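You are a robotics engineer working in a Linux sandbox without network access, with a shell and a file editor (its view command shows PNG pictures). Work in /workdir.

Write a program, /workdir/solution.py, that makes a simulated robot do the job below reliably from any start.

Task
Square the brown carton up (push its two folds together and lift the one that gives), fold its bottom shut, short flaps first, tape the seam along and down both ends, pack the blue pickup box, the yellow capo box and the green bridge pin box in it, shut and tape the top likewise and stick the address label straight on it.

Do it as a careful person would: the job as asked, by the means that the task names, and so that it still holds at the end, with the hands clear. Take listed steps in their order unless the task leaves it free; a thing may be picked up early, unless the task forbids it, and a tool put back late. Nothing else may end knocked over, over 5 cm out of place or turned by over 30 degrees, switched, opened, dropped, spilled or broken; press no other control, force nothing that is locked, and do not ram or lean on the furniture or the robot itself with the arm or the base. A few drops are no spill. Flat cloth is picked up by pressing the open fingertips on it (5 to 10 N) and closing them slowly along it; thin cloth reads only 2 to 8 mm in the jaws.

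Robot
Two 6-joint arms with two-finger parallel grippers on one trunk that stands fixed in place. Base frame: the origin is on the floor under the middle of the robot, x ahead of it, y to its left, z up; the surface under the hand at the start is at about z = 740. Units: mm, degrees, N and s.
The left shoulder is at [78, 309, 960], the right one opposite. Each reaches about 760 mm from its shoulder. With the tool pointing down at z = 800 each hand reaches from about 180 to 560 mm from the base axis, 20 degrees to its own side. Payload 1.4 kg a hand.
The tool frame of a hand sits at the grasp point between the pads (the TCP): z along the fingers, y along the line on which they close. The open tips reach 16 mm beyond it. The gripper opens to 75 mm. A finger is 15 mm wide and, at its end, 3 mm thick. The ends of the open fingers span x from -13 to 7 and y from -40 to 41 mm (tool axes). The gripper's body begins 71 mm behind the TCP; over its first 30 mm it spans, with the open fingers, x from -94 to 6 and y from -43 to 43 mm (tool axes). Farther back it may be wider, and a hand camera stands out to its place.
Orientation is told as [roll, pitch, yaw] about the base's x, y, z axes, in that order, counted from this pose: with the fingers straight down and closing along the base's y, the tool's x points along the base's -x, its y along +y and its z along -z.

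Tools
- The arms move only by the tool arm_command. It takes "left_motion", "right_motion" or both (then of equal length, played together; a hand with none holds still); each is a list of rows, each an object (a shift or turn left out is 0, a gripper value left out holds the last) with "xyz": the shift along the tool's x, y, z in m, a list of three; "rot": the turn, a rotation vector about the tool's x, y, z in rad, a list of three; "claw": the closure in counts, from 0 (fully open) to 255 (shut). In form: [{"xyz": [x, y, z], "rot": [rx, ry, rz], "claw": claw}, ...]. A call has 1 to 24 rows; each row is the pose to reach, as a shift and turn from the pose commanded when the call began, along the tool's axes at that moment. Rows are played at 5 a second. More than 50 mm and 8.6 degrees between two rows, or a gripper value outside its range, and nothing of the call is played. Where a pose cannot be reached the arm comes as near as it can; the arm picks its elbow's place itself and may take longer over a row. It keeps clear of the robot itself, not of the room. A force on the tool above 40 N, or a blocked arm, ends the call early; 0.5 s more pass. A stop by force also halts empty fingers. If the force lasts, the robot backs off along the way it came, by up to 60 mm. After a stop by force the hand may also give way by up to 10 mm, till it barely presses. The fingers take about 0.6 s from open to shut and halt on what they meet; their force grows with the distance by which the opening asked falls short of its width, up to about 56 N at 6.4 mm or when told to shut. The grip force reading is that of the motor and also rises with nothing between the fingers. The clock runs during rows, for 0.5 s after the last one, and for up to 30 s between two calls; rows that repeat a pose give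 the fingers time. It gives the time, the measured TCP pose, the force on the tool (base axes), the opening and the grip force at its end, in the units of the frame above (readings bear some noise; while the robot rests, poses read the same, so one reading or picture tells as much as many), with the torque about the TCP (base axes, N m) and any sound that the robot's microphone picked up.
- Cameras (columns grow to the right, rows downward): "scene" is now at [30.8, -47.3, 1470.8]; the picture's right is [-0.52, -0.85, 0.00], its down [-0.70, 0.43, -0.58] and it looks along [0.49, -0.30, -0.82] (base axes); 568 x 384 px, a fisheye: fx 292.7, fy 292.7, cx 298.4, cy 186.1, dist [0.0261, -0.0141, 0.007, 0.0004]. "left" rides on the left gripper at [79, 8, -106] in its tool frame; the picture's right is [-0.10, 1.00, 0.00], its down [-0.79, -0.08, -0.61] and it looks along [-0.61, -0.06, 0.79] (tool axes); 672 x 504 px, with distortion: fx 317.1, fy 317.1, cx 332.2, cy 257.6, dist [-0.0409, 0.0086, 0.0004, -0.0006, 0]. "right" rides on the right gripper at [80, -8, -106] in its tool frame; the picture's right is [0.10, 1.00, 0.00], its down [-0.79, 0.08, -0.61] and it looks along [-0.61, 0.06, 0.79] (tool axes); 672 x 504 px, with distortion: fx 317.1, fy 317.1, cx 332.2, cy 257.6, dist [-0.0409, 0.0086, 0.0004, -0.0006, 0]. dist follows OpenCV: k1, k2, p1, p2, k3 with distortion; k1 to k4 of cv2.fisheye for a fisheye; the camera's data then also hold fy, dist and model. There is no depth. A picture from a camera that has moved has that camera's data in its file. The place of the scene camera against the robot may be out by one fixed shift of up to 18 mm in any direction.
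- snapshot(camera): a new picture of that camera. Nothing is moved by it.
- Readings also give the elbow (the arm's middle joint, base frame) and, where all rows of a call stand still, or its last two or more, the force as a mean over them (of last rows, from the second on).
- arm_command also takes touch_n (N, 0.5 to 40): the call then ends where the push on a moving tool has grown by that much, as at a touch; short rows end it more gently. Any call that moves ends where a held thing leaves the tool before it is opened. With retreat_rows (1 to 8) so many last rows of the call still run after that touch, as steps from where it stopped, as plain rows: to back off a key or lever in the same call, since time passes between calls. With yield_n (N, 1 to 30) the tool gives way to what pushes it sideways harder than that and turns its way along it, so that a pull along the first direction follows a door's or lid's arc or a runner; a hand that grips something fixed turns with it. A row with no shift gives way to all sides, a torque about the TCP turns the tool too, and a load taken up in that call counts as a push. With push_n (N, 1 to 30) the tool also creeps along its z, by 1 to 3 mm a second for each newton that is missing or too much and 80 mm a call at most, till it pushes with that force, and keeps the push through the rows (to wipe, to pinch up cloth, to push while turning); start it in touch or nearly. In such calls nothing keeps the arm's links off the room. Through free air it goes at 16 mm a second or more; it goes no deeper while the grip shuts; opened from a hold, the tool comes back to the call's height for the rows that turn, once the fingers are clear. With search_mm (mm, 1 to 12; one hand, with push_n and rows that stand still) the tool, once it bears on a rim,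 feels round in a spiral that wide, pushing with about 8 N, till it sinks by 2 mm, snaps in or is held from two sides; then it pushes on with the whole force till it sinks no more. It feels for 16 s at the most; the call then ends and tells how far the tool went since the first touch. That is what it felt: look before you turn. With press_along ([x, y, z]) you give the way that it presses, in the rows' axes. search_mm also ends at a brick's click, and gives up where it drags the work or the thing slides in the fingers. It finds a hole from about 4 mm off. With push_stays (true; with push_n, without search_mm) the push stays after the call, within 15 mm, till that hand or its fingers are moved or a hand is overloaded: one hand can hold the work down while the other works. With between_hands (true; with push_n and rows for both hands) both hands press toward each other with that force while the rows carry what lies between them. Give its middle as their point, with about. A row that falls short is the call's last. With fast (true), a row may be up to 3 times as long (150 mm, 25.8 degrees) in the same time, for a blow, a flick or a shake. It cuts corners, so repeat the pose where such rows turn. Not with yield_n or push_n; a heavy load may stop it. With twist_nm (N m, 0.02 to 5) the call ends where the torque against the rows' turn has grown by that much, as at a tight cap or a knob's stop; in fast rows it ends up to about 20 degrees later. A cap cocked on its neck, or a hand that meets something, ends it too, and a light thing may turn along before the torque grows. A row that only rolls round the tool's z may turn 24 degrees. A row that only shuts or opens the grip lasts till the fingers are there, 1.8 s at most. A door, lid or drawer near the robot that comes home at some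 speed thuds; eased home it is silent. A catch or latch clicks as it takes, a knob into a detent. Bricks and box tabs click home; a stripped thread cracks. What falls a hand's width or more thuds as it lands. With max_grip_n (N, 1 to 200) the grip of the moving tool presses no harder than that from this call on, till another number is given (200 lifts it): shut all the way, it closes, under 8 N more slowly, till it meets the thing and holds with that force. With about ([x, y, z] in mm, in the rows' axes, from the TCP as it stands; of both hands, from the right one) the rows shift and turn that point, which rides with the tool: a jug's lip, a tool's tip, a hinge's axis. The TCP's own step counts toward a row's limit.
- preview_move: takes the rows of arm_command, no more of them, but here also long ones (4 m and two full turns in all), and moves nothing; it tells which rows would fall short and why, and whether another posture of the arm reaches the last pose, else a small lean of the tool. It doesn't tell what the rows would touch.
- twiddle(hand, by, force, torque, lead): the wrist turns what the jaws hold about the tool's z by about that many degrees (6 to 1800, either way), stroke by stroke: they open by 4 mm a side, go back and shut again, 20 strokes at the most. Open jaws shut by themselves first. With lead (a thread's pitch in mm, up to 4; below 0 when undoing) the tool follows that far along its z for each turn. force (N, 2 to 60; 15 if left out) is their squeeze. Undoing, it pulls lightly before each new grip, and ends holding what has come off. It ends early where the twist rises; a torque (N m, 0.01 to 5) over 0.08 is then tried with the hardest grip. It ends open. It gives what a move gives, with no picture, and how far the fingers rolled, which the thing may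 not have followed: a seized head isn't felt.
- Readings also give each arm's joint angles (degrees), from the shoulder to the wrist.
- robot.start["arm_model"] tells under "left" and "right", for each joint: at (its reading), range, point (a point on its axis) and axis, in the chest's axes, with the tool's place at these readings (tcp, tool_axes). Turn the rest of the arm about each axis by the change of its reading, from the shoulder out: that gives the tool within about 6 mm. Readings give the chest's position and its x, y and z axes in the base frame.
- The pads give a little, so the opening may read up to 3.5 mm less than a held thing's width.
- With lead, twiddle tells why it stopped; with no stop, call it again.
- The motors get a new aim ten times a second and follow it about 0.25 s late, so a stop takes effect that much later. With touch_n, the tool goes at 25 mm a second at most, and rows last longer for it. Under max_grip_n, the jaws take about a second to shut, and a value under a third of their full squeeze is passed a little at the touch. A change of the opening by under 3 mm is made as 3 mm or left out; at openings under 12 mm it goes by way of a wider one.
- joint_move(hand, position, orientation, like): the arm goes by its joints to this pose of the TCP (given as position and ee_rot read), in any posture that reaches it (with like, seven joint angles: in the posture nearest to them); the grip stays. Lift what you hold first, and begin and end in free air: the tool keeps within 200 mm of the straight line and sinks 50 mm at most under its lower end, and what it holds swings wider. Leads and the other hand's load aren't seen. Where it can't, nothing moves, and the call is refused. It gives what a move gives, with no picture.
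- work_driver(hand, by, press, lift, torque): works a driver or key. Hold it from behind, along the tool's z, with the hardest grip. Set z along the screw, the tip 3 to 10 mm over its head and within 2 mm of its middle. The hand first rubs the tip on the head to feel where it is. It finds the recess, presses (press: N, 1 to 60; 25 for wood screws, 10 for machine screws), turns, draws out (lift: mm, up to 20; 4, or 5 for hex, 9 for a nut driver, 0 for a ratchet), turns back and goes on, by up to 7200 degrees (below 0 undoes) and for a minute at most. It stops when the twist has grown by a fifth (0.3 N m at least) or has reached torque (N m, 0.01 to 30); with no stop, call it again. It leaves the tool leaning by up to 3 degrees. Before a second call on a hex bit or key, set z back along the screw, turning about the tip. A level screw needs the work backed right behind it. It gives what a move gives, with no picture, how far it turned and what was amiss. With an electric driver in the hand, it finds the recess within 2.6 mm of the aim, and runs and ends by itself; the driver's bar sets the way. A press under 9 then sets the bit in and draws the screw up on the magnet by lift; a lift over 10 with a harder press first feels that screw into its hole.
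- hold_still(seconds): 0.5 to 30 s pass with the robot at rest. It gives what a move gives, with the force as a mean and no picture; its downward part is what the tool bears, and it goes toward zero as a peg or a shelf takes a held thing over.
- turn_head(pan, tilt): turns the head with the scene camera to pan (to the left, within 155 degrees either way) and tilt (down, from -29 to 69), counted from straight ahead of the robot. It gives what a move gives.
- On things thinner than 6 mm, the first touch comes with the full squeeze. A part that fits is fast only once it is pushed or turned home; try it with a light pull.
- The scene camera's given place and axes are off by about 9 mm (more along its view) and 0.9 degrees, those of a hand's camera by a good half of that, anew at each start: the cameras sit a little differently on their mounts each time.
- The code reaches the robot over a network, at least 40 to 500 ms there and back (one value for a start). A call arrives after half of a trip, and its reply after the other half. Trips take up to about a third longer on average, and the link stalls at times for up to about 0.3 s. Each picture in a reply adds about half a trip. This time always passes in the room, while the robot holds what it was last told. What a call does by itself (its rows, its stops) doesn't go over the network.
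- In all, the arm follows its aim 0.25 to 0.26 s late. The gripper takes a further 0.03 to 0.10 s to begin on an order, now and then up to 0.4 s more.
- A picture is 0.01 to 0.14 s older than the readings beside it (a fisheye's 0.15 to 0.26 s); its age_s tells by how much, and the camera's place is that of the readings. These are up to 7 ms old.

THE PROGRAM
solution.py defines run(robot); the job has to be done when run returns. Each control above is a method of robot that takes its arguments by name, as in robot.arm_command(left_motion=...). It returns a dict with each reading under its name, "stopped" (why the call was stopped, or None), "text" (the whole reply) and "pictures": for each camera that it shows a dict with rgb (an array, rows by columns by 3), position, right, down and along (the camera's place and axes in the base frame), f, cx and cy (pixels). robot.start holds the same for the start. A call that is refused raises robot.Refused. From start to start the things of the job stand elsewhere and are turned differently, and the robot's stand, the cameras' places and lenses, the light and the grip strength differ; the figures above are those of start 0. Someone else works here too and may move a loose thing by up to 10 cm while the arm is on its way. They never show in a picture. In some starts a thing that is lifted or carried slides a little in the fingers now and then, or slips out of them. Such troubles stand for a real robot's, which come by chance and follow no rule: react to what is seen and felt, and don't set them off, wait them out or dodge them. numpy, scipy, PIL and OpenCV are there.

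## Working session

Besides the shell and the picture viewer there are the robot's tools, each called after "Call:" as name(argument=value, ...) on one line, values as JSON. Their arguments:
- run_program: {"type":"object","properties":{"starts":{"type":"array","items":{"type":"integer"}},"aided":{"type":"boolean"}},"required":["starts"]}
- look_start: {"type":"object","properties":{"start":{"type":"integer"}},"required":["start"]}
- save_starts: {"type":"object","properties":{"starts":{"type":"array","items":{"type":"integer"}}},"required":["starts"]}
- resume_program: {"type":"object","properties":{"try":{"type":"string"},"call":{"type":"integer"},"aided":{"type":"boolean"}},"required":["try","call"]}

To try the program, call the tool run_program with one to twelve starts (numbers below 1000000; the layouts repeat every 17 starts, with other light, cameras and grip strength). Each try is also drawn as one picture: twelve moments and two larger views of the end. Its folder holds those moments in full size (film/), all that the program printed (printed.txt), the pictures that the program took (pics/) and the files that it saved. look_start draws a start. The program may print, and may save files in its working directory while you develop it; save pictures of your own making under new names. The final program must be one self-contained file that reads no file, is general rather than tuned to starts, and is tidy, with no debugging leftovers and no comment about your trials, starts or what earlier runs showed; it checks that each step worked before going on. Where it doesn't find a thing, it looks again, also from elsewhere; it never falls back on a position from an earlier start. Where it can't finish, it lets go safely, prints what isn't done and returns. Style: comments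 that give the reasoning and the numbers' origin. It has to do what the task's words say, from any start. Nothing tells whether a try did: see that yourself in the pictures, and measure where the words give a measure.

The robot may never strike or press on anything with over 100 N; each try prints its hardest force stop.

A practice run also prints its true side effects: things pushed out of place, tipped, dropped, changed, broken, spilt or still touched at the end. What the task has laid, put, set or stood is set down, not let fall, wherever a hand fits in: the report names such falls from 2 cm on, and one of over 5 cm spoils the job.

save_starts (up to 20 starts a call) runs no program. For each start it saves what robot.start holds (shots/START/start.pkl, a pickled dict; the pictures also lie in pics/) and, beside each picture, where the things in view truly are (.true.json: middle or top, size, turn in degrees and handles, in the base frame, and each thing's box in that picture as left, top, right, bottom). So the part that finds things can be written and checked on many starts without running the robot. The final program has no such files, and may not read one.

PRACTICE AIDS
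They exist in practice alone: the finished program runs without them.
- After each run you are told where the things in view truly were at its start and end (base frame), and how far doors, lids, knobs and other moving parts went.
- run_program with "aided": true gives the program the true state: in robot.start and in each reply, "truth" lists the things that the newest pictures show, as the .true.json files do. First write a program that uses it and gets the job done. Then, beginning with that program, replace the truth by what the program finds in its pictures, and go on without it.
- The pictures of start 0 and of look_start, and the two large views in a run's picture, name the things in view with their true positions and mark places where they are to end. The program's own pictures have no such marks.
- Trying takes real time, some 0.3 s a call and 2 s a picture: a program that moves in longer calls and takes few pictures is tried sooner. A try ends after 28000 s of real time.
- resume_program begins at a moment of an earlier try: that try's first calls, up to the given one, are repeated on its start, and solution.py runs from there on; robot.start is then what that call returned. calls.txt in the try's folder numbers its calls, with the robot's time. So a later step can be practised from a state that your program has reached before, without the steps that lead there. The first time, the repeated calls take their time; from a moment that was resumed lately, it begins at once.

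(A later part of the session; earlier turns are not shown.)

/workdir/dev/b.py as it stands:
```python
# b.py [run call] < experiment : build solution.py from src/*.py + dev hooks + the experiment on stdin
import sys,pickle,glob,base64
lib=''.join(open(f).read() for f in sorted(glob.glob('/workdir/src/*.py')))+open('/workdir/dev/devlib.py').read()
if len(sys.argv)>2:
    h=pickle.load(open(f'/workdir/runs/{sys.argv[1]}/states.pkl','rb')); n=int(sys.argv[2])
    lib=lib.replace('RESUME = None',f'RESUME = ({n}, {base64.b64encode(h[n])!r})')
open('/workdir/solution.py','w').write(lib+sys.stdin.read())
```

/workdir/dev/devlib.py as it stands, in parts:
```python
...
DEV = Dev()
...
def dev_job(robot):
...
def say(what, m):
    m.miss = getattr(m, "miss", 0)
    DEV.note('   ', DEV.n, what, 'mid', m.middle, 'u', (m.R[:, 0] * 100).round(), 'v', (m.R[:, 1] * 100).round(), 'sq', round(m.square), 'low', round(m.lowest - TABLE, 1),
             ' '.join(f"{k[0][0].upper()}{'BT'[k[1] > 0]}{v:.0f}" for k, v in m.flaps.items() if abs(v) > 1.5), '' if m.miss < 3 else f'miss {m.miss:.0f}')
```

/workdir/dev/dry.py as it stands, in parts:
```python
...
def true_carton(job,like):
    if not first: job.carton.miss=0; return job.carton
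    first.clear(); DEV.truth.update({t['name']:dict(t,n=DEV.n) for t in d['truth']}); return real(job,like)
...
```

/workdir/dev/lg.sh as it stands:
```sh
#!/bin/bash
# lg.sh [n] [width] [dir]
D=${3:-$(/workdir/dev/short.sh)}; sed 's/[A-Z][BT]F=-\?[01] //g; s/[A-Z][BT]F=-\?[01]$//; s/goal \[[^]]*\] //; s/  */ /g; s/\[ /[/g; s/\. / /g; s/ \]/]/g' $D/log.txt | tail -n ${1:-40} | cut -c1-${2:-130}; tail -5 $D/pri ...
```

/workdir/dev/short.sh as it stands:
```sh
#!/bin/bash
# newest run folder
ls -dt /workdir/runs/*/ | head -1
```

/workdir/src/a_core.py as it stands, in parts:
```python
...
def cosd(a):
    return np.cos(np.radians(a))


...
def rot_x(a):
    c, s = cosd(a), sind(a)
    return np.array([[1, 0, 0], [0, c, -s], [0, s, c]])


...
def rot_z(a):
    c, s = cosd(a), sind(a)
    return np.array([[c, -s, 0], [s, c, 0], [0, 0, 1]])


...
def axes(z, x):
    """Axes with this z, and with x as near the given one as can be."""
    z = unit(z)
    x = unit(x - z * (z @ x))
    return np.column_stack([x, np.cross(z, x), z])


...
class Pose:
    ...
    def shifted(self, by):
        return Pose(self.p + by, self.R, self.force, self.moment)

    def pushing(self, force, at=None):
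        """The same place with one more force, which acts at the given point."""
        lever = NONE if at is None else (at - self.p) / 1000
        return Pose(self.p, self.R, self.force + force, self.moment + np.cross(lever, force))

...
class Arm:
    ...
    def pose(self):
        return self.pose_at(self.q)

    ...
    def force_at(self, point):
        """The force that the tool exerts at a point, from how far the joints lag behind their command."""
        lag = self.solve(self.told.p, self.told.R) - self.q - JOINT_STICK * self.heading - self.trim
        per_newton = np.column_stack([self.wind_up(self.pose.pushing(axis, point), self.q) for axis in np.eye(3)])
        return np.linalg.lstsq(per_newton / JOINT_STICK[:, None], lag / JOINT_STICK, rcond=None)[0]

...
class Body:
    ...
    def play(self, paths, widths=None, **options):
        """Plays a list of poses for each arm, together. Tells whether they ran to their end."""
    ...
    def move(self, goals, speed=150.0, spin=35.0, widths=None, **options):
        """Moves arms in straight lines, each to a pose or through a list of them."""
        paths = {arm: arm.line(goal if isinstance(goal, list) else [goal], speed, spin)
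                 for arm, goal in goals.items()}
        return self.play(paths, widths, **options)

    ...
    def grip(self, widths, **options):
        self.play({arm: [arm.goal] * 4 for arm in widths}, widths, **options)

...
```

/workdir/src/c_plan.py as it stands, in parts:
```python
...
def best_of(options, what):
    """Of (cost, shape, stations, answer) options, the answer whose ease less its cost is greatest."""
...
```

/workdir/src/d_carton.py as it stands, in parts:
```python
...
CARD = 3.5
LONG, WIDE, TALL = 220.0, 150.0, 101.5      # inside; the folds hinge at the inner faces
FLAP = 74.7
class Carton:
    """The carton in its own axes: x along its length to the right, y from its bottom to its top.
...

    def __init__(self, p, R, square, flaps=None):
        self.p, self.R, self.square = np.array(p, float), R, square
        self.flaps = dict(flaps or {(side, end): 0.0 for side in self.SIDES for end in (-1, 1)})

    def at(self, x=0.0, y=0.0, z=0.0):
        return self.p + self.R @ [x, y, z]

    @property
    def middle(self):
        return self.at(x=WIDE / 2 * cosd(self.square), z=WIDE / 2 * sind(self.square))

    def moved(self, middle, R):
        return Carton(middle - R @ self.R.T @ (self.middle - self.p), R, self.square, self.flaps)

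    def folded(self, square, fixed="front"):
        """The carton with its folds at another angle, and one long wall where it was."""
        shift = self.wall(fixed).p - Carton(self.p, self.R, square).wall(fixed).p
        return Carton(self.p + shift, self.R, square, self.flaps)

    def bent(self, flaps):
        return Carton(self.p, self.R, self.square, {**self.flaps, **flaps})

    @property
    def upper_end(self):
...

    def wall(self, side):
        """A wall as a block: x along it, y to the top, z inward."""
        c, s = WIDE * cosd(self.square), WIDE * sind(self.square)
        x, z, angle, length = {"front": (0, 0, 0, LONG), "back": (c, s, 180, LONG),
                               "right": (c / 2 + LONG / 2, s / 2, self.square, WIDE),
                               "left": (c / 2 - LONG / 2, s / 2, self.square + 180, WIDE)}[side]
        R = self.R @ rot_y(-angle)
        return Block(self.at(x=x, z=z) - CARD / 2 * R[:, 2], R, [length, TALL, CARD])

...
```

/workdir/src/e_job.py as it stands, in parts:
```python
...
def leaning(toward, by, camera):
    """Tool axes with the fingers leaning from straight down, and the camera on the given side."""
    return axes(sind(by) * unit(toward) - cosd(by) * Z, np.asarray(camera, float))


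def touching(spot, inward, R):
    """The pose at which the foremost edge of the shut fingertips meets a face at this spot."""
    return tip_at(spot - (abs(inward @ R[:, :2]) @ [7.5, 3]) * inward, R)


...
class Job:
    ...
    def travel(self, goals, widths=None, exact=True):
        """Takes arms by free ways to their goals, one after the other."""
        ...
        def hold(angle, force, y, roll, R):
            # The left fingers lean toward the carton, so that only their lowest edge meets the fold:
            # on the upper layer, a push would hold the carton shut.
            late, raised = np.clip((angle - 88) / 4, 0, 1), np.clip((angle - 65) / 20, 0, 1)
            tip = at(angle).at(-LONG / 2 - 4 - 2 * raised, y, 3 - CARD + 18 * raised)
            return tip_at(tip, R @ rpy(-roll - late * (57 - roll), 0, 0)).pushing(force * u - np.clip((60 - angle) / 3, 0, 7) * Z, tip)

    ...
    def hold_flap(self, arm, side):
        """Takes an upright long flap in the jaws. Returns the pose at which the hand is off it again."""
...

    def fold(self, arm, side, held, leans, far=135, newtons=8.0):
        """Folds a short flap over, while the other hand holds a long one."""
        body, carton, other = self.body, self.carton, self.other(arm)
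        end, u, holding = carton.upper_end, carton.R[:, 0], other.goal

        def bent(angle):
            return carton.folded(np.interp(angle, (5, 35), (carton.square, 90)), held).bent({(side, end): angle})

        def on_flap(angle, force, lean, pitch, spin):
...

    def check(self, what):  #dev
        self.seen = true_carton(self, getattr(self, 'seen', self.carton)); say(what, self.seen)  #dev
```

```bash
cd /workdir; python dev/dry.py 048_start11 117 <<'E'
def run(robot):
    job = dev_job(robot); DEV.quiet = True; b = job.body; L, R = b.arms
    job.carton = c = true_carton(job, Carton([348,-193,866],rot_z(-77)@rot_x(-90),89)); say('start', c)
    u = c.R[:,0]; Rt = axes(np.tan(np.radians(6))*np.cross(Z,u)-Z, u); hold = L.goal
    def at(a, f):
        flap = c.flap('right',-1,a); spot = flap.at(x=-12, y=-(62-FLAP/2), z=-CARD/2)
        return touching(spot, flap.R[:,2], Rt).pushing(f*flap.R[:,2], spot)
    def go(steps):
        ps = [at(a,f) for a,f in steps]; b.play({R: ps, L: [hold.pushing(-p.force*[1,1,0], p.p) for p in ps]})
    def note(w): job.check(w); DEV.note('     F', R.force_at(R.pose.p+16*R.pose.R[:,2]), R.pose.p-R.goal.p)
    go([(42,0)]*2)
    for to in (125, 145, 160, 175):
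        go([(a, np.clip((a-55)/12,0,6)) for a in np.arange(45,to+1,5)]+[(to,6)]); note(to)
        go([(a, np.clip((a-75)/20,0,4)) for a in np.arange(to,44,-8)]); job.check('up')
E
```

```text
dry ok 30.2 s
```

Call:
resume_program(try="048_start11", call=117, aided=true)

```text
start 11: the program ran to its end; ended at 273 s after 20 calls; force stops 0; side effects: order carton front bottom is still touched; picture: runs/049_start11/film.png
truly, at the start (base frame, mm): brown carton middle [386.0, -157.0, 742.0], turned -86.0 degrees; blue pickup box middle [261.0, 81.0, 758.0], turned 111.0 degrees; brown carton inside top [342.0, -160.0, 818.0], turned -86.0 degrees; yellow capo box middle [411.0, 72.0, 754.0], turned 136.0 degrees; green bridge pin box middle [453.0, 190.0, 753.0], turned 128.0 degrees; address label middle [584.0, 97.0, 815.0], turned -85.0 degrees; knurled brass nut middle [256.0, 400.0, 756.0], turned -90.0 degrees; chrome dome knob middle [310.0, 410.0, 749.0], turned -90.0 degrees; knurled brass nut middle [256.0, 350.0, 756.0], turned -90.0 degrees; new potentiometer middle [363.0, 417.0, 758.0], turned -90.0 degrees; chrome dome knob middle [310.0, 350.0, 749.0], turned -90.0 degrees; nut rail middle [256.0, 350.0, 747.0], turned -90.0 degrees; brown carton left bottom flap middle [299.0, -128.0, 748.0], turned to 0.0 degrees (shut 90.0, open 0.0); brown carton front bottom flap middle [298.0, -163.0, 742.0], turned to 0.0 degrees (shut 90.0, open 0.0); new potentiometer middle [363.0, 349.0, 758.0], turned -90.0 degrees; knurled brass nut middle [256.0, 300.0, 756.0], turned -90.0 degrees
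truly, at the end (base frame, mm): brown carton middle [342.0, -195.0, 866.0], turned -77.0 degrees; blue pickup box middle [261.0, 81.0, 758.0], turned 111.0 degrees; yellow capo box middle [411.0, 72.0, 754.0], turned 136.0 degrees; green bridge pin box middle [453.0, 190.0, 753.0], turned 128.0 degrees; address label middle [584.0, 97.0, 815.0], turned -85.0 degrees; brown carton front bottom flap middle [342.0, -195.0, 955.0], turned to -0.3 degrees (shut 90.0, open 0.0); brown carton right bottom flap middle [436.0, -252.0, 907.0], turned to 98.9 degrees (shut 90.0, open 0.0); brown carton left bottom flap middle [392.0, -72.0, 951.0], turned to 0.0 degrees (shut 90.0, open 0.0); brown carton back bottom flap middle [496.0, -166.0, 955.0], turned to -3.7 degrees (shut 90.0, open 0.0); brown carton right wall middle [444.0, -289.0, 866.0], turned to 87.4 degrees (shut 90.0, open 0.0); brown carton left wall middle [392.0, -72.0, 866.0], turned to 87.4 degrees (shut 90.0, open 0.0); brown carton back wall middle [493.0, -166.0, 867.0], turned to 92.6 degrees (shut 90.0, open 0.0); brown carton right top flap middle [443.0, -289.0, 782.0], turned to -0.0 degrees (shut 90.0, open 0.0); brown carton front top flap middle [341.0, -195.0, 778.0], turned to -1.8 degrees (shut 90.0, open 0.0); brown carton left top flap middle [392.0, -72.0, 782.0], turned to 1.0 degrees (shut 90.0, open 0.0); brown carton back top flap middle [494.0, -166.0, 778.0], turned to -0.6 degrees (shut 90.0, open 0.0)
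truly, parts that move: brown carton left bottom flap turns from 90 (shut) to 0 (open) degrees: 0 at the start, 0 to 0 on the way, 0 at the end; brown carton front bottom flap turns from 90 (shut) to 0 (open) degrees: 0 at the start, -0.3 to 0 on the way, -0.3 at the end; brown carton right bottom flap turns from 90 (shut) to 0 (open) degrees: 51.8 at the start, 51.8 to 146.8 on the way, 98.9 at the end; brown carton left wall turns from 90 (shut) to 0 (open) degrees: 89 at the start, 85.2 to 90.3 on the way, 87.4 at the end; brown carton right wall turns from 90 (shut) to 0 (open) degrees: 89 at the start, 85.2 to 90.3 on the way, 87.4 at the end; brown carton back bottom flap turns from 90 (shut) to 0 (open) degrees: -3.6 at the start, -3.7 to -3.6 on the way, -3.7 at the end; brown carton back wall turns from 90 (shut) to 0 (open) degrees: 91 at the start, 89.7 to 94.7 on the way, 92.6 at the end; brown carton front top flap turns from 90 (shut) to 0 (open) degrees: -7.9 at the start, -7.9 to -1.6 on the way, -1.8 at the end
```

```bash
cd /workdir && dev/lg.sh 54 170 | sed 's/ u \[.*\] sq/ sq/'
```

```text
 118 start mid [420.5 -174.5 866.4] sq 90 low 0.9 FT-3 RB59 BB-4 
 121 125 mid [420.1 -175.4 866.3] sq 90 low 0.8 FT-3 RB129 BB-4 
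 F [-0.4 -1.7 -2.7] [-1.1 -8.3 -3.1]
 123 up mid [420.4 -176.6 866.4] sq 88 low 0.8 FT-3 RB69 BB-4 
 125 145 mid [420.2 -180.7 866.3] sq 86 low 0.7 FT-2 RB143 BB-4 
 F [0.7 -3.4 -3.3] [-0.1 -6.8 -1.6]
 127 up mid [419.9 -178.6 866.3] sq 87 low 0.8 FT-2 RB79 BB-4 
 130 160 mid [419.7 -182 866.2] sq 85 low 0.7 FT-2 RB147 BB-4 
 F [1.5 -5.6 -5.8] [7.9 0.3 6.7]
 132 up mid [419.4 -179.3 866.3] sq 87 low 0.8 FT-2 RB89 BB-4 
 135 175 mid [418 -183.7 866.2] sq 85 low 0.5 FT-2 RB147 BB-4 
 F [1.7 -8.2 -6.4] [15.8 13.7 11.1]
 137 up mid [417.6 -180.4 866.4] sq 87 low 0.7 FT-2 RB99 BB-4 
```

```bash
cd /workdir
python - <<'E'
s=open('src/e_job.py').read()
a=s.index('    def fold(self, arm, side'); b=s.index('    def check(')
new='''    def fold_short(self, arm):
        """Folds the short flap on this arm's side, while the other hand holds the near long flap."""
        body, carton, other = self.body, self.carton, self.other(arm)
        end, inward, holding, held = carton.upper_end, -arm.side * carton.R[:, 0], other.goal, carton.near_side
        near = -carton.wall(held).R[:, 2]

        def bent(angle):
            return carton.folded(np.interp(angle, (0, 25), (carton.square, 89)), held).bent({(arm.name, end): angle})

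        def on_flap(angle, force, lean, pitch, spin):
            flap, late = bent(angle).flap(arm.name, end), np.interp(angle, (55, 100), (0, 1))
            lean *= np.interp(angle, (100, 140), (1, 0.4))
            R = axes(np.tan(np.radians([lean, pitch])) @ [inward, -near] - Z, near) @ rot_z(-late * spin * arm.side)
            beside = max(11 + np.tan(np.radians(pitch)) * (FLAP + 4 - 62 * cosd(angle)),
                         np.interp(angle + 12 * arm.side, (45, 100, 120, 150), (0, 90, 90, 65)))
            spot = flap.at(x=np.sign(flap.R[:, 0] @ near) * (WIDE / 2 - beside), y=end * (62 - FLAP / 2), z=-CARD / 2)
            return touching(spot, flap.R[:, 2], R).pushing(force * flap.R[:, 2], spot)

        shape = self.shape(arm, 0)
        around = {a: self.around(bent(max(a, 0)), other=(self.shape(other), holding)) for a in (-18, 15, 45, 70, 90, 115, 145)}
        how = best_of([(abs(how[0] - 15) / 60 + how[1] / 30 + abs(how[2] - 90) / 200, shape,
                        [(on_flap(a, 5 * (a > 0), *how), room) for a, room in around.items()], how)
                       for how in itertools.product((5, 15, 25, 35), (0, 6, 12, 18, 24, 30), (90, 70, 110))], "fold a short flap")

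        def push(poses):
            body.play({arm: poses, other: [holding.pushing(-pose.force * [1, 1, 0], pose.p) for pose in poses]})

        def note(what):  #dev
            self.check(what); f = self.seen.flap(arm.name, end); tip = arm.pose.p + 16 * arm.pose.R[:, 2]  #dev
            DEV.note('      ', *[(a.pose.p - a.goal.p) for a in body.arms], 'F', arm.force_at(tip) @ f.R, 'tip', (tip - f.p) @ f.R)  #dev
        self.travel({arm: on_flap(-18, 0, *how)}, {arm: 0})
        push([on_flap(a, np.interp(a, (0, 35), (1, 5.5)), *how) for a in np.arange(-14, 47, 5)])
        note('46')  #dev
        push([on_flap(a, 5, *how) for a in np.arange(50, 99, 4)])
        note('98')  #dev
        push([on_flap(102, 5, *how).pushing(n * carton.R[:, 0] * np.sign(near @ np.cross(Z, carton.R[:, 0]))) for n in (1, 2, 2, 0, -2, -2, 0, 2, 2, 1)])
        note('wiggled')  #dev
        push([on_flap(a, 5, *how) for a in (*range(105, 150, 5), 148, 148)])
        note('148')  #dev
        push([on_flap(a, np.interp(a, (80, 145), (0, 4)), *how) for a in range(140, 60, -10)])
        body.move({arm: arm.goal.shifted(30 * Z)})
        self.check('released')  #dev
        self.carton = bent(85)

    def fold_long(self):
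        """Folds both long flaps at once, one with each hand, so that the pushes cancel."""
        body, carton = self.body, self.carton
        end, u = carton.upper_end, carton.R[:, 0]
        sides = {self.right: carton.near_side, self.left: carton.far_side}

        def on_flap(arm, angle, force, lean, heading, roll):
            flap = carton.flap(sides[arm], end, angle)
            R = leaning(-arm.side * rot_z(heading) @ u, lean, np.cross(u, Z)) @ rot_z(roll)
            spot = flap.at(y=end * (58 - FLAP / 2), z=-CARD / 2) + arm.side * np.interp(angle, (30, 80), (0, 12)) * u
            return touching(spot, flap.R[:, 2], R).pushing(force * flap.R[:, 2], spot)

        def bent(angle):
            return carton.bent({(side, end): angle for side in sides.values()})

        angles, chosen = (-18, 15, 50, 90), {}
        for arm in sides:
            other, shape = self.other(arm), self.shape(arm, 0)
            near = [self.around(bent(max(a, 0)), other=(self.shape(other, 0), on_flap(other, a, 0, *chosen[other]))
                                if chosen else None) for a in angles]
            chosen[arm] = best_of([(abs(how[0] - 40) / 60 + abs(how[1]) / 100, shape,
                                    [(on_flap(arm, a, 8 * (a > 0), *how), around) for a, around in zip(angles, near)], how)
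                                   for how in itertools.product((30, 40, 50), (0, 20, -20, 40, -40), range(-180, 180, 30))], "fold the long flaps")

        def push(*steps):
            body.play({arm: [on_flap(arm, a, f, *how) for a, f in steps] for arm, how in chosen.items()})

        self.travel({arm: on_flap(arm, -18, 0, *how) for arm, how in chosen.items()}, dict.fromkeys(chosen, 0))
        for a0, a1 in ((-14, 15), (15, 35), (35, 60), (60, 90), (90, 92)):
            push(*[(a, np.interp(a, (0, 35), (1, 8))) for a in np.linspace(a0, a1, 6)])
            self.check(f'long {a1}'); DEV.note('      ', *[(a.pose.p - a.goal.p, a.force_at(a.pose.p + 16 * a.pose.R[:, 2])) for a in body.arms])  #dev
        push(*[(a, np.interp(a, (50, 90), (0, 7))) for a in range(84, 30, -8)])
        body.move({arm: arm.goal.shifted(20 * Z) for arm in sides})
        self.check('released')  #dev
        self.carton = bent(52)

'''
open('src/e_job.py','w').write(s[:a]+new+s[b:])
s=open('src/d_carton.py').read()
s=s.replace('''    def wall(self, side):''','''    @property
    def near_side(self):
        return "front" if self.R[0, 2] > 0 else "back"

    @property
    def far_side(self):
        return "back" if self.R[0, 2] > 0 else "front"

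    def wall(self, side):''')
open('src/d_carton.py','w').write(s)
E
python dev/dry.py 043_start11 67 <<'E'
def run(robot):
    job = dev_job(robot); DEV.quiet = True; b = job.body; L, R = b.arms
    job.carton = c = true_carton(job, Carton([338,-193,866],rot_z(-77)@rot_x(-90),77)); say('start', c)
    job.fold_short(R)
    b.grip({L:24}); b.move({L: L.goal.shifted(40*Z)}); job.check('up'); job.carton = job.seen
    if job.seen.flaps['right',-1] < 70: return
    job.travel({L: L.goal.shifted([0,120,30])}, exact=False)
    off = job.hold_flap(R, 'front'); job.check('held'); job.carton = job.seen
    job.fold_short(L)
    b.grip({R:24}); b.move({R: off}); job.check('up'); job.carton = job.seen
    if job.seen.flaps['left',-1] < 70: return
    job.fold_long()
E
```

```text
choose fold a short flap 0.34 0.34 [15, 0, 90] station 0/7 room 4 q [-10.  24.  76.  84.  75. -22.] gap 12.7 block 17 [ 443.1 -301.   950.9] ball [-31.8  12.9  -9.7   0. ]
route right 0.0 6
  room [('right', 4)]
  room [('right', 4), ('left', 62)]
route left 0.0 4
choose hold a flap 0.1 -0.24 [65, 60, 18] station 1/2 room 1 q [   2.    8.   88.   87.   64. -100.] gap 80.0 block 16 [ 434.1 -248.6  916.8] ball [  7. -15.  16.   0.]
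route right 0.0 10
  room [('right', 1)]
  room [('right', 4)]
choose fold a short flap 0.11 -0.53 [35, 6, 70] station 3/7 room 52 q [49. 30. 80. 35. 80. 45.] gap -3.0 block 15 [ 341.8 -191.9  954.5] ball [  7.  -19.5 -26.9   0. ]
route left 0.0 13
TROUBLE the left arm cannot reach
```

```bash
cd /workdir && wc -l src/*.py dev/*.py && cat tmp/last_exp.py
```

```text
  319 src/a_core.py
  213 src/b_view.py
  136 src/c_plan.py
   83 src/d_carton.py
  307 src/e_job.py
    7 dev/b.py
   11 dev/crop.py
  102 dev/devlib.py
   16 dev/dry.py
   21 dev/kin.py
  196 dev/lib0.py
  199 dev/lib1.py
    7 dev/mk.py
   13 dev/mont.py
   32 dev/off.py
 1662 total
def run(robot):
    job = dev_job(robot); DEV.quiet = True; b = job.body; L, R = b.arms
    job.carton = c = true_carton(job, Carton([338,-193,866],rot_z(-77)@rot_x(-90),77)); say('start', c)
    job.fold_short(R)
    b.grip({L:24}); b.move({L: L.goal.shifted(40*Z)}); job.check('up'); job.carton = job.seen
    if job.seen.flaps['right',-1] < 70: return
    job.travel({L: L.goal.shifted([0,120,30])}, exact=False)
    off = job.hold_flap(R, 'front'); job.check('held'); job.carton = job.seen
    job.fold_short(L)
    b.grip({R:24}); b.move({R: off}); job.check('up'); job.carton = job.seen
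    if job.seen.flaps['left',-1] < 70: return
    job.fold_long()
```

```bash
cd /workdir && cat src/a_core.py
```

```text
import itertools
import pickle  #dev

import cv2
import numpy as np
from scipy.optimize import least_squares
from scipy.spatial.transform import Rotation

X, Y, Z = np.eye(3)
NONE = np.zeros(3)
TABLE = 740.0


class Trouble(Exception):
    """A step did not come off, and going on would do harm."""


# ---------------------------------------------------------------- geometry

def unit(v):
    return np.asarray(v, float) / np.linalg.norm(v)


def cosd(a):
    return np.cos(np.radians(a))


def sind(a):
    return np.sin(np.radians(a))


def atan2d(y, x):
    return np.degrees(np.arctan2(y, x))


def wrap(a, period=360):
    return (a + period / 2) % period - period / 2


def rot_x(a):
    c, s = cosd(a), sind(a)
    return np.array([[1, 0, 0], [0, c, -s], [0, s, c]])


def rot_y(a):
    c, s = cosd(a), sind(a)
    return np.array([[c, 0, s], [0, 1, 0], [-s, 0, c]])


def rot_z(a):
    c, s = cosd(a), sind(a)
    return np.array([[c, -s, 0], [s, c, 0], [0, 0, 1]])


def turn(vector):
    """The rotation about a vector by its length in degrees."""
    return cv2.Rodrigues(np.radians(np.asarray(vector, float)))[0]


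def turn_of(R):
    return np.degrees(Rotation.from_matrix(R).as_rotvec())


def rpy(roll, pitch, yaw):
    """Tool axes for the robot's roll, pitch and yaw (all 0: fingers down)."""
    return rot_z(yaw) @ rot_y(pitch) @ rot_x(roll) @ np.diag([-1.0, 1.0, -1.0])


def axes(z, x):
    """Axes with this z, and with x as near the given one as can be."""
    z = unit(z)
    x = unit(x - z * (z @ x))
    return np.column_stack([x, np.cross(z, x), z])


def cross_matrix(v):
    return np.cross(np.eye(3), v[..., None, :])


# -------------------------------------------------------------------- arms

# Lengths in mm, from robot.start["arm_model"] and matched to the pose readings.
UPPER_ARM, FOREARM, WRIST_LINK = 264.0, np.array([245.0, 0, 60]), 74.0
WRIST_TO_TCP = np.array([44.0, 0, 166.3])           # in tool axes
TOOL_IN_WRIST = np.array([[0, 0, 1.0], [0, 1, 0], [-1, 0, 0]])
JOINT_LOW = np.array([-148, -88, 2, -88, 2, -118.0])
JOINT_HIGH = np.array([173, 118, 175, 88, 178, 118.0])
# The joints are springs (N m/rad: torque read over lag) with dry friction, which leaves
# each of them short of its aim by this many degrees.
JOINT_SPRING = np.array([80, 80, 80, 10, 10, 10.0])
JOINT_STICK = np.array([0.2, 0.62, 0.56, 0.42, 0.48, 0.36])
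TIP = 16.0          # the fingertips reach so far beyond the TCP
OPEN = 75.0


class Pose:
    """A place of the tool, with what it is to exert there: a force (N) and a moment (N m)."""

    def __init__(self, p, R, force=NONE, moment=NONE):
        self.p, self.R = np.array(p, float), R
        self.force, self.moment = np.array(force, float), np.array(moment, float)

    def shifted(self, by):
        return Pose(self.p + by, self.R, self.force, self.moment)

    def pushing(self, force, at=None):
        """The same place with one more force, which acts at the given point."""
        lever = NONE if at is None else (at - self.p) / 1000
        return Pose(self.p, self.R, self.force + force, self.moment + np.cross(lever, force))

    def toward(self, other, t):
        R = self.R @ turn(t * turn_of(self.R.T @ other.R))
        return Pose(self.p + t * (other.p - self.p), R, self.force + t * (other.force - self.force),
                    self.moment + t * (other.moment - self.moment))

    def apart(self, other):
        return np.linalg.norm(other.p - self.p), np.linalg.norm(turn_of(self.R.T @ other.R))


def tip_at(point, R):
    return Pose(point - TIP * R[:, 2], R)


class Arm:
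    """One arm: its geometry, its errors as calibrated, and what it was last told."""

    def __init__(self, name):
        self.name, self.side = name, 1 if name == "right" else -1
        self.base = np.array([60.0, -300 * self.side, 960])
        self.offset, self.shift = np.zeros(6), np.zeros(3)      # true = read + these
        self.camera = None                  # the hand camera's place and axes in the tool frame
        self.q = self.width = None          # joints and opening as read
        self.told = None                    # the commanded pose, from which the rows count
        self.goal = None                    # where the tool is meant to be, truly
        self.heading, self.trim = np.zeros(6), np.zeros(6)

    def chain(self, q):
        """Points on the six joint axes, the axes, and the tool's pose, for ideal joints."""
        R = rot_z(self.side * q[0])
        points, along = [self.base, self.base + 20 * R[:, 0]], [self.side * Z, R[:, 1]]
        for angle, link in ((q[1], UPPER_ARM * Z), (q[2] - 90, FOREARM), (q[3], WRIST_LINK * X)):
            R = R @ rot_y(angle)
            points.append(points[-1] + R @ link)
            along.append(R[:, 1])
        along[-1] = -self.side * R[:, 2]
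        R = R @ rot_z(-self.side * (q[4] - 90))
        points.append(points[-1])
        along.append(self.side * R[:, 0])
        R = R @ rot_x(self.side * q[5]) @ TOOL_IN_WRIST
        return np.array(points), np.array(along), Pose(points[-1] + R @ WRIST_TO_TCP, R)

    def solve(self, p, R):
        """Ideal joints for a pose, elbow up; far outside the limits where it is out of reach."""
        wrist = p - R @ WRIST_TO_TCP - self.base
        yaw = atan2d(wrist[1], wrist[0])
        M = rot_z(-yaw) @ R @ TOOL_IN_WRIST.T
        swing, dip = np.degrees(np.arcsin(np.clip(M[1, 0], -1, 1))), atan2d(-M[2, 0], M[0, 0])
        M = rot_z(-swing) @ rot_y(-dip) @ M
        out = np.hypot(wrist[0], wrist[1]) - 20 - WRIST_LINK * cosd(dip)
        up = wrist[2] + WRIST_LINK * sind(dip)
        span = np.hypot(out, up)
        cosine = (UPPER_ARM ** 2 + span ** 2 - FOREARM @ FOREARM) / (2 * UPPER_ARM * span)
        if abs(cosine) > 1:
            return JOINT_HIGH + 30 + 100 * (abs(cosine) - 1)
        shoulder = 90 - atan2d(up, out) - np.degrees(np.arccos(cosine))
        forearm = atan2d(FOREARM[2], FOREARM[0]) - atan2d(up - UPPER_ARM * cosd(shoulder),
                                                          out - UPPER_ARM * sind(shoulder))
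        return np.array([self.side * yaw, shoulder, forearm - shoulder + 90, dip - forearm,
                         90 - self.side * swing, self.side * atan2d(M[2, 1], M[1, 1])])

    def pose_at(self, q):
        """The tool's true pose where the joints read q."""
        return self.chain(q + self.offset)[2].shifted(self.shift)

    def joints_for(self, pose):
        """What the joints read when the tool is truly at this pose."""
        return self.solve(pose.p - self.shift, pose.R) - self.offset

    @property
    def pose(self):
        return self.pose_at(self.q)

    def jacobian(self, q):
        points, along, tool = self.chain(q)
        return np.hstack([np.cross(along, (tool.p - points) / 1000), along]).T

    def wind_up(self, pose, q):
        """How far the joints must be told beyond q for their springs to exert the pose's load."""
        if not (pose.force.any() or pose.moment.any()):
            return np.zeros(6)
        return np.degrees(self.jacobian(q).T @ np.r_[pose.force, pose.moment] / JOINT_SPRING)

    def force_at(self, point):
        """The force that the tool exerts at a point, from how far the joints lag behind their command."""
        lag = self.solve(self.told.p, self.told.R) - self.q - JOINT_STICK * self.heading - self.trim
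        per_newton = np.column_stack([self.wind_up(self.pose.pushing(axis, point), self.q) for axis in np.eye(3)])
        return np.linalg.lstsq(per_newton / JOINT_STICK[:, None], lag / JOINT_STICK, rcond=None)[0]

    def room(self, pose):
        """Degrees left to the nearest joint limit, at the pose and at the command for it."""
        q = self.joints_for(pose)
        both = np.array([q, q + self.wind_up(pose, q)])
        return min((both - JOINT_LOW).min(), (JOINT_HIGH - both).min())

    def command_for(self, pose):
        """The pose to command so that the tool comes to this one, with its load and friction."""
        q = self.joints_for(pose)
        step = q - self.joints_for(self.goal)
        self.heading = np.clip(self.heading + step / 0.15, -1, 1)
        self.goal = pose
        q = q + self.wind_up(pose, q) + JOINT_STICK * self.heading + self.trim
        return self.chain(np.clip(q, JOINT_LOW + 0.3, JOINT_HIGH - 0.3))[2]

    def line(self, poses, speed, spin=35.0):
        """Rows from the present goal straight through the poses, at so many mm and degrees a second."""
        rows, last = [], self.goal
        for pose in poses:
            mm, degrees = last.apart(pose)
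            newtons = np.linalg.norm(pose.force - last.force)
            n = int(np.ceil(max(5 * mm / speed, 5 * degrees / spin, newtons / 2.5, 1e-6)))
            rows += [last.toward(pose, (i + 1) / n) for i in range(n)]
            last = pose
        return rows

    def swing(self, first, last, step=38.0, angle=7.0):
        """Rows from one pose to another with all joints turning evenly."""
        a, b = self.joints_for(first), self.joints_for(last)
        probe = [self.pose_at(a + (b - a) * t) for t in np.linspace(0, 1, 9)]
        gaps = np.array([p.apart(q) for p, q in zip(probe, probe[1:])]).max(0)
        n = int(np.ceil(8 * max(gaps[0] / step, gaps[1] / angle, 1e-6)))
        rows = []
        for t in np.arange(1, n + 1) / n:
            at, load = self.pose_at(a + (b - a) * t), first.toward(last, t)
            rows.append(Pose(at.p, at.R, load.force, load.moment))
        return rows


def claw(width):
    return int(np.clip(round(255 * (1 - width / OPEN)), 0, 255))


class Body:
    """The robot, moved in true poses."""

    def __init__(self, robot):
        self.robot = robot
        self.left, self.right = self.arms = Arm("left"), Arm("right")
        self.head = (NONE, np.eye(3))       # the scene camera's error, in its own axes
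        self.take(robot.start)
        self.start_afresh()

    def take(self, reply):
        self.reply = reply
        for arm in self.arms:
            read = Pose(reply[arm.name + "_position"], rpy(*reply[arm.name + "_ee_rot"]))
            arm.q, arm.width = arm.solve(read.p, read.R), reply[arm.name + "_grip_width"]

    def start_afresh(self):
        """At the start and after any stop, both arms count their rows from where they are read."""
        for arm in self.arms:
            arm.told, arm.goal = arm.chain(arm.q)[2], arm.pose
            arm.heading, arm.trim = np.zeros(6), np.zeros(6)

    def play(self, paths, widths=None, **options):
        """Plays a list of poses for each arm, together. Tells whether they ran to their end."""
        count = max(len(path) for path in paths.values())
        for arm, path in paths.items():
            if min(arm.room(pose) for pose in path) < -2:
                raise Trouble(f"the {arm.name} arm cannot reach")
        last, rows = {arm: arm.told for arm in paths}, []
        for i in range(count):
            row = {arm: arm.command_for(path[min(i, len(path) - 1)]) for arm, path in paths.items()}
            gaps = np.array([last[arm].apart(row[arm]) for arm in paths]).max(0)
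            n = int(max(gaps[0] / 48, gaps[1] / 8.3)) + 1       # a row may be 50 mm and 8.6 degrees
            rows += [{arm: last[arm].toward(row[arm], (k + 1) / n) for arm in paths} for k in range(n)]
            last = row
        for first in range(0, len(rows), 24):
            motions = {}
            for arm in paths:
                poses, old = [row[arm] for row in rows[first:first + 24]], arm.told
                grip = {"claw": claw(widths[arm])} if widths and arm in widths else {}
                motions[arm.name + "_motion"] = [
                    {"xyz": (old.R.T @ (pose.p - old.p) / 1000).tolist(),
                     "rot": np.radians(turn_of(old.R.T @ pose.R)).tolist(), **grip} for pose in poses]
                arm.told = poses[-1]
            self.take(self.robot.arm_command(**motions, **options))
            DEV.moved(self, paths)  #dev
            if self.reply["stopped"]:
                self.start_afresh()
                return False
        return True

    def move(self, goals, speed=150.0, spin=35.0, widths=None, **options):
        """Moves arms in straight lines, each to a pose or through a list of them."""
        paths = {arm: arm.line(goal if isinstance(goal, list) else [goal], speed, spin)
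                 for arm, goal in goals.items()}
        return self.play(paths, widths, **options)

    def settle(self, *arms, within=1.2):
        """Takes out what the joints still lack of their goals; for tools that touch nothing."""
        for _ in range(4):
            off = [arm for arm in arms if max(np.array(arm.pose.apart(arm.goal)) * [1, 2]) > within]
            if not off:
                break
            for arm in off:
                error = arm.joints_for(arm.goal) - arm.q
                worth = abs(error) > 0.08
                # A joint that overshot has to cross its whole friction band first.
                arm.trim += worth * error * np.where(error * arm.heading > 0, 1.0, 0.4)
                arm.heading = np.where(worth, np.sign(error), arm.heading)
            self.play({arm: [arm.goal] * 2 for arm in off})

    def grip(self, widths, **options):
        self.play({arm: [arm.goal] * 4 for arm in widths}, widths, **options)

    def look(self, camera):
        picture = self.robot.snapshot(camera=camera)
        DEV.looked(self, camera, picture)  #dev
        return View(picture["pictures"][camera], self, camera)
```

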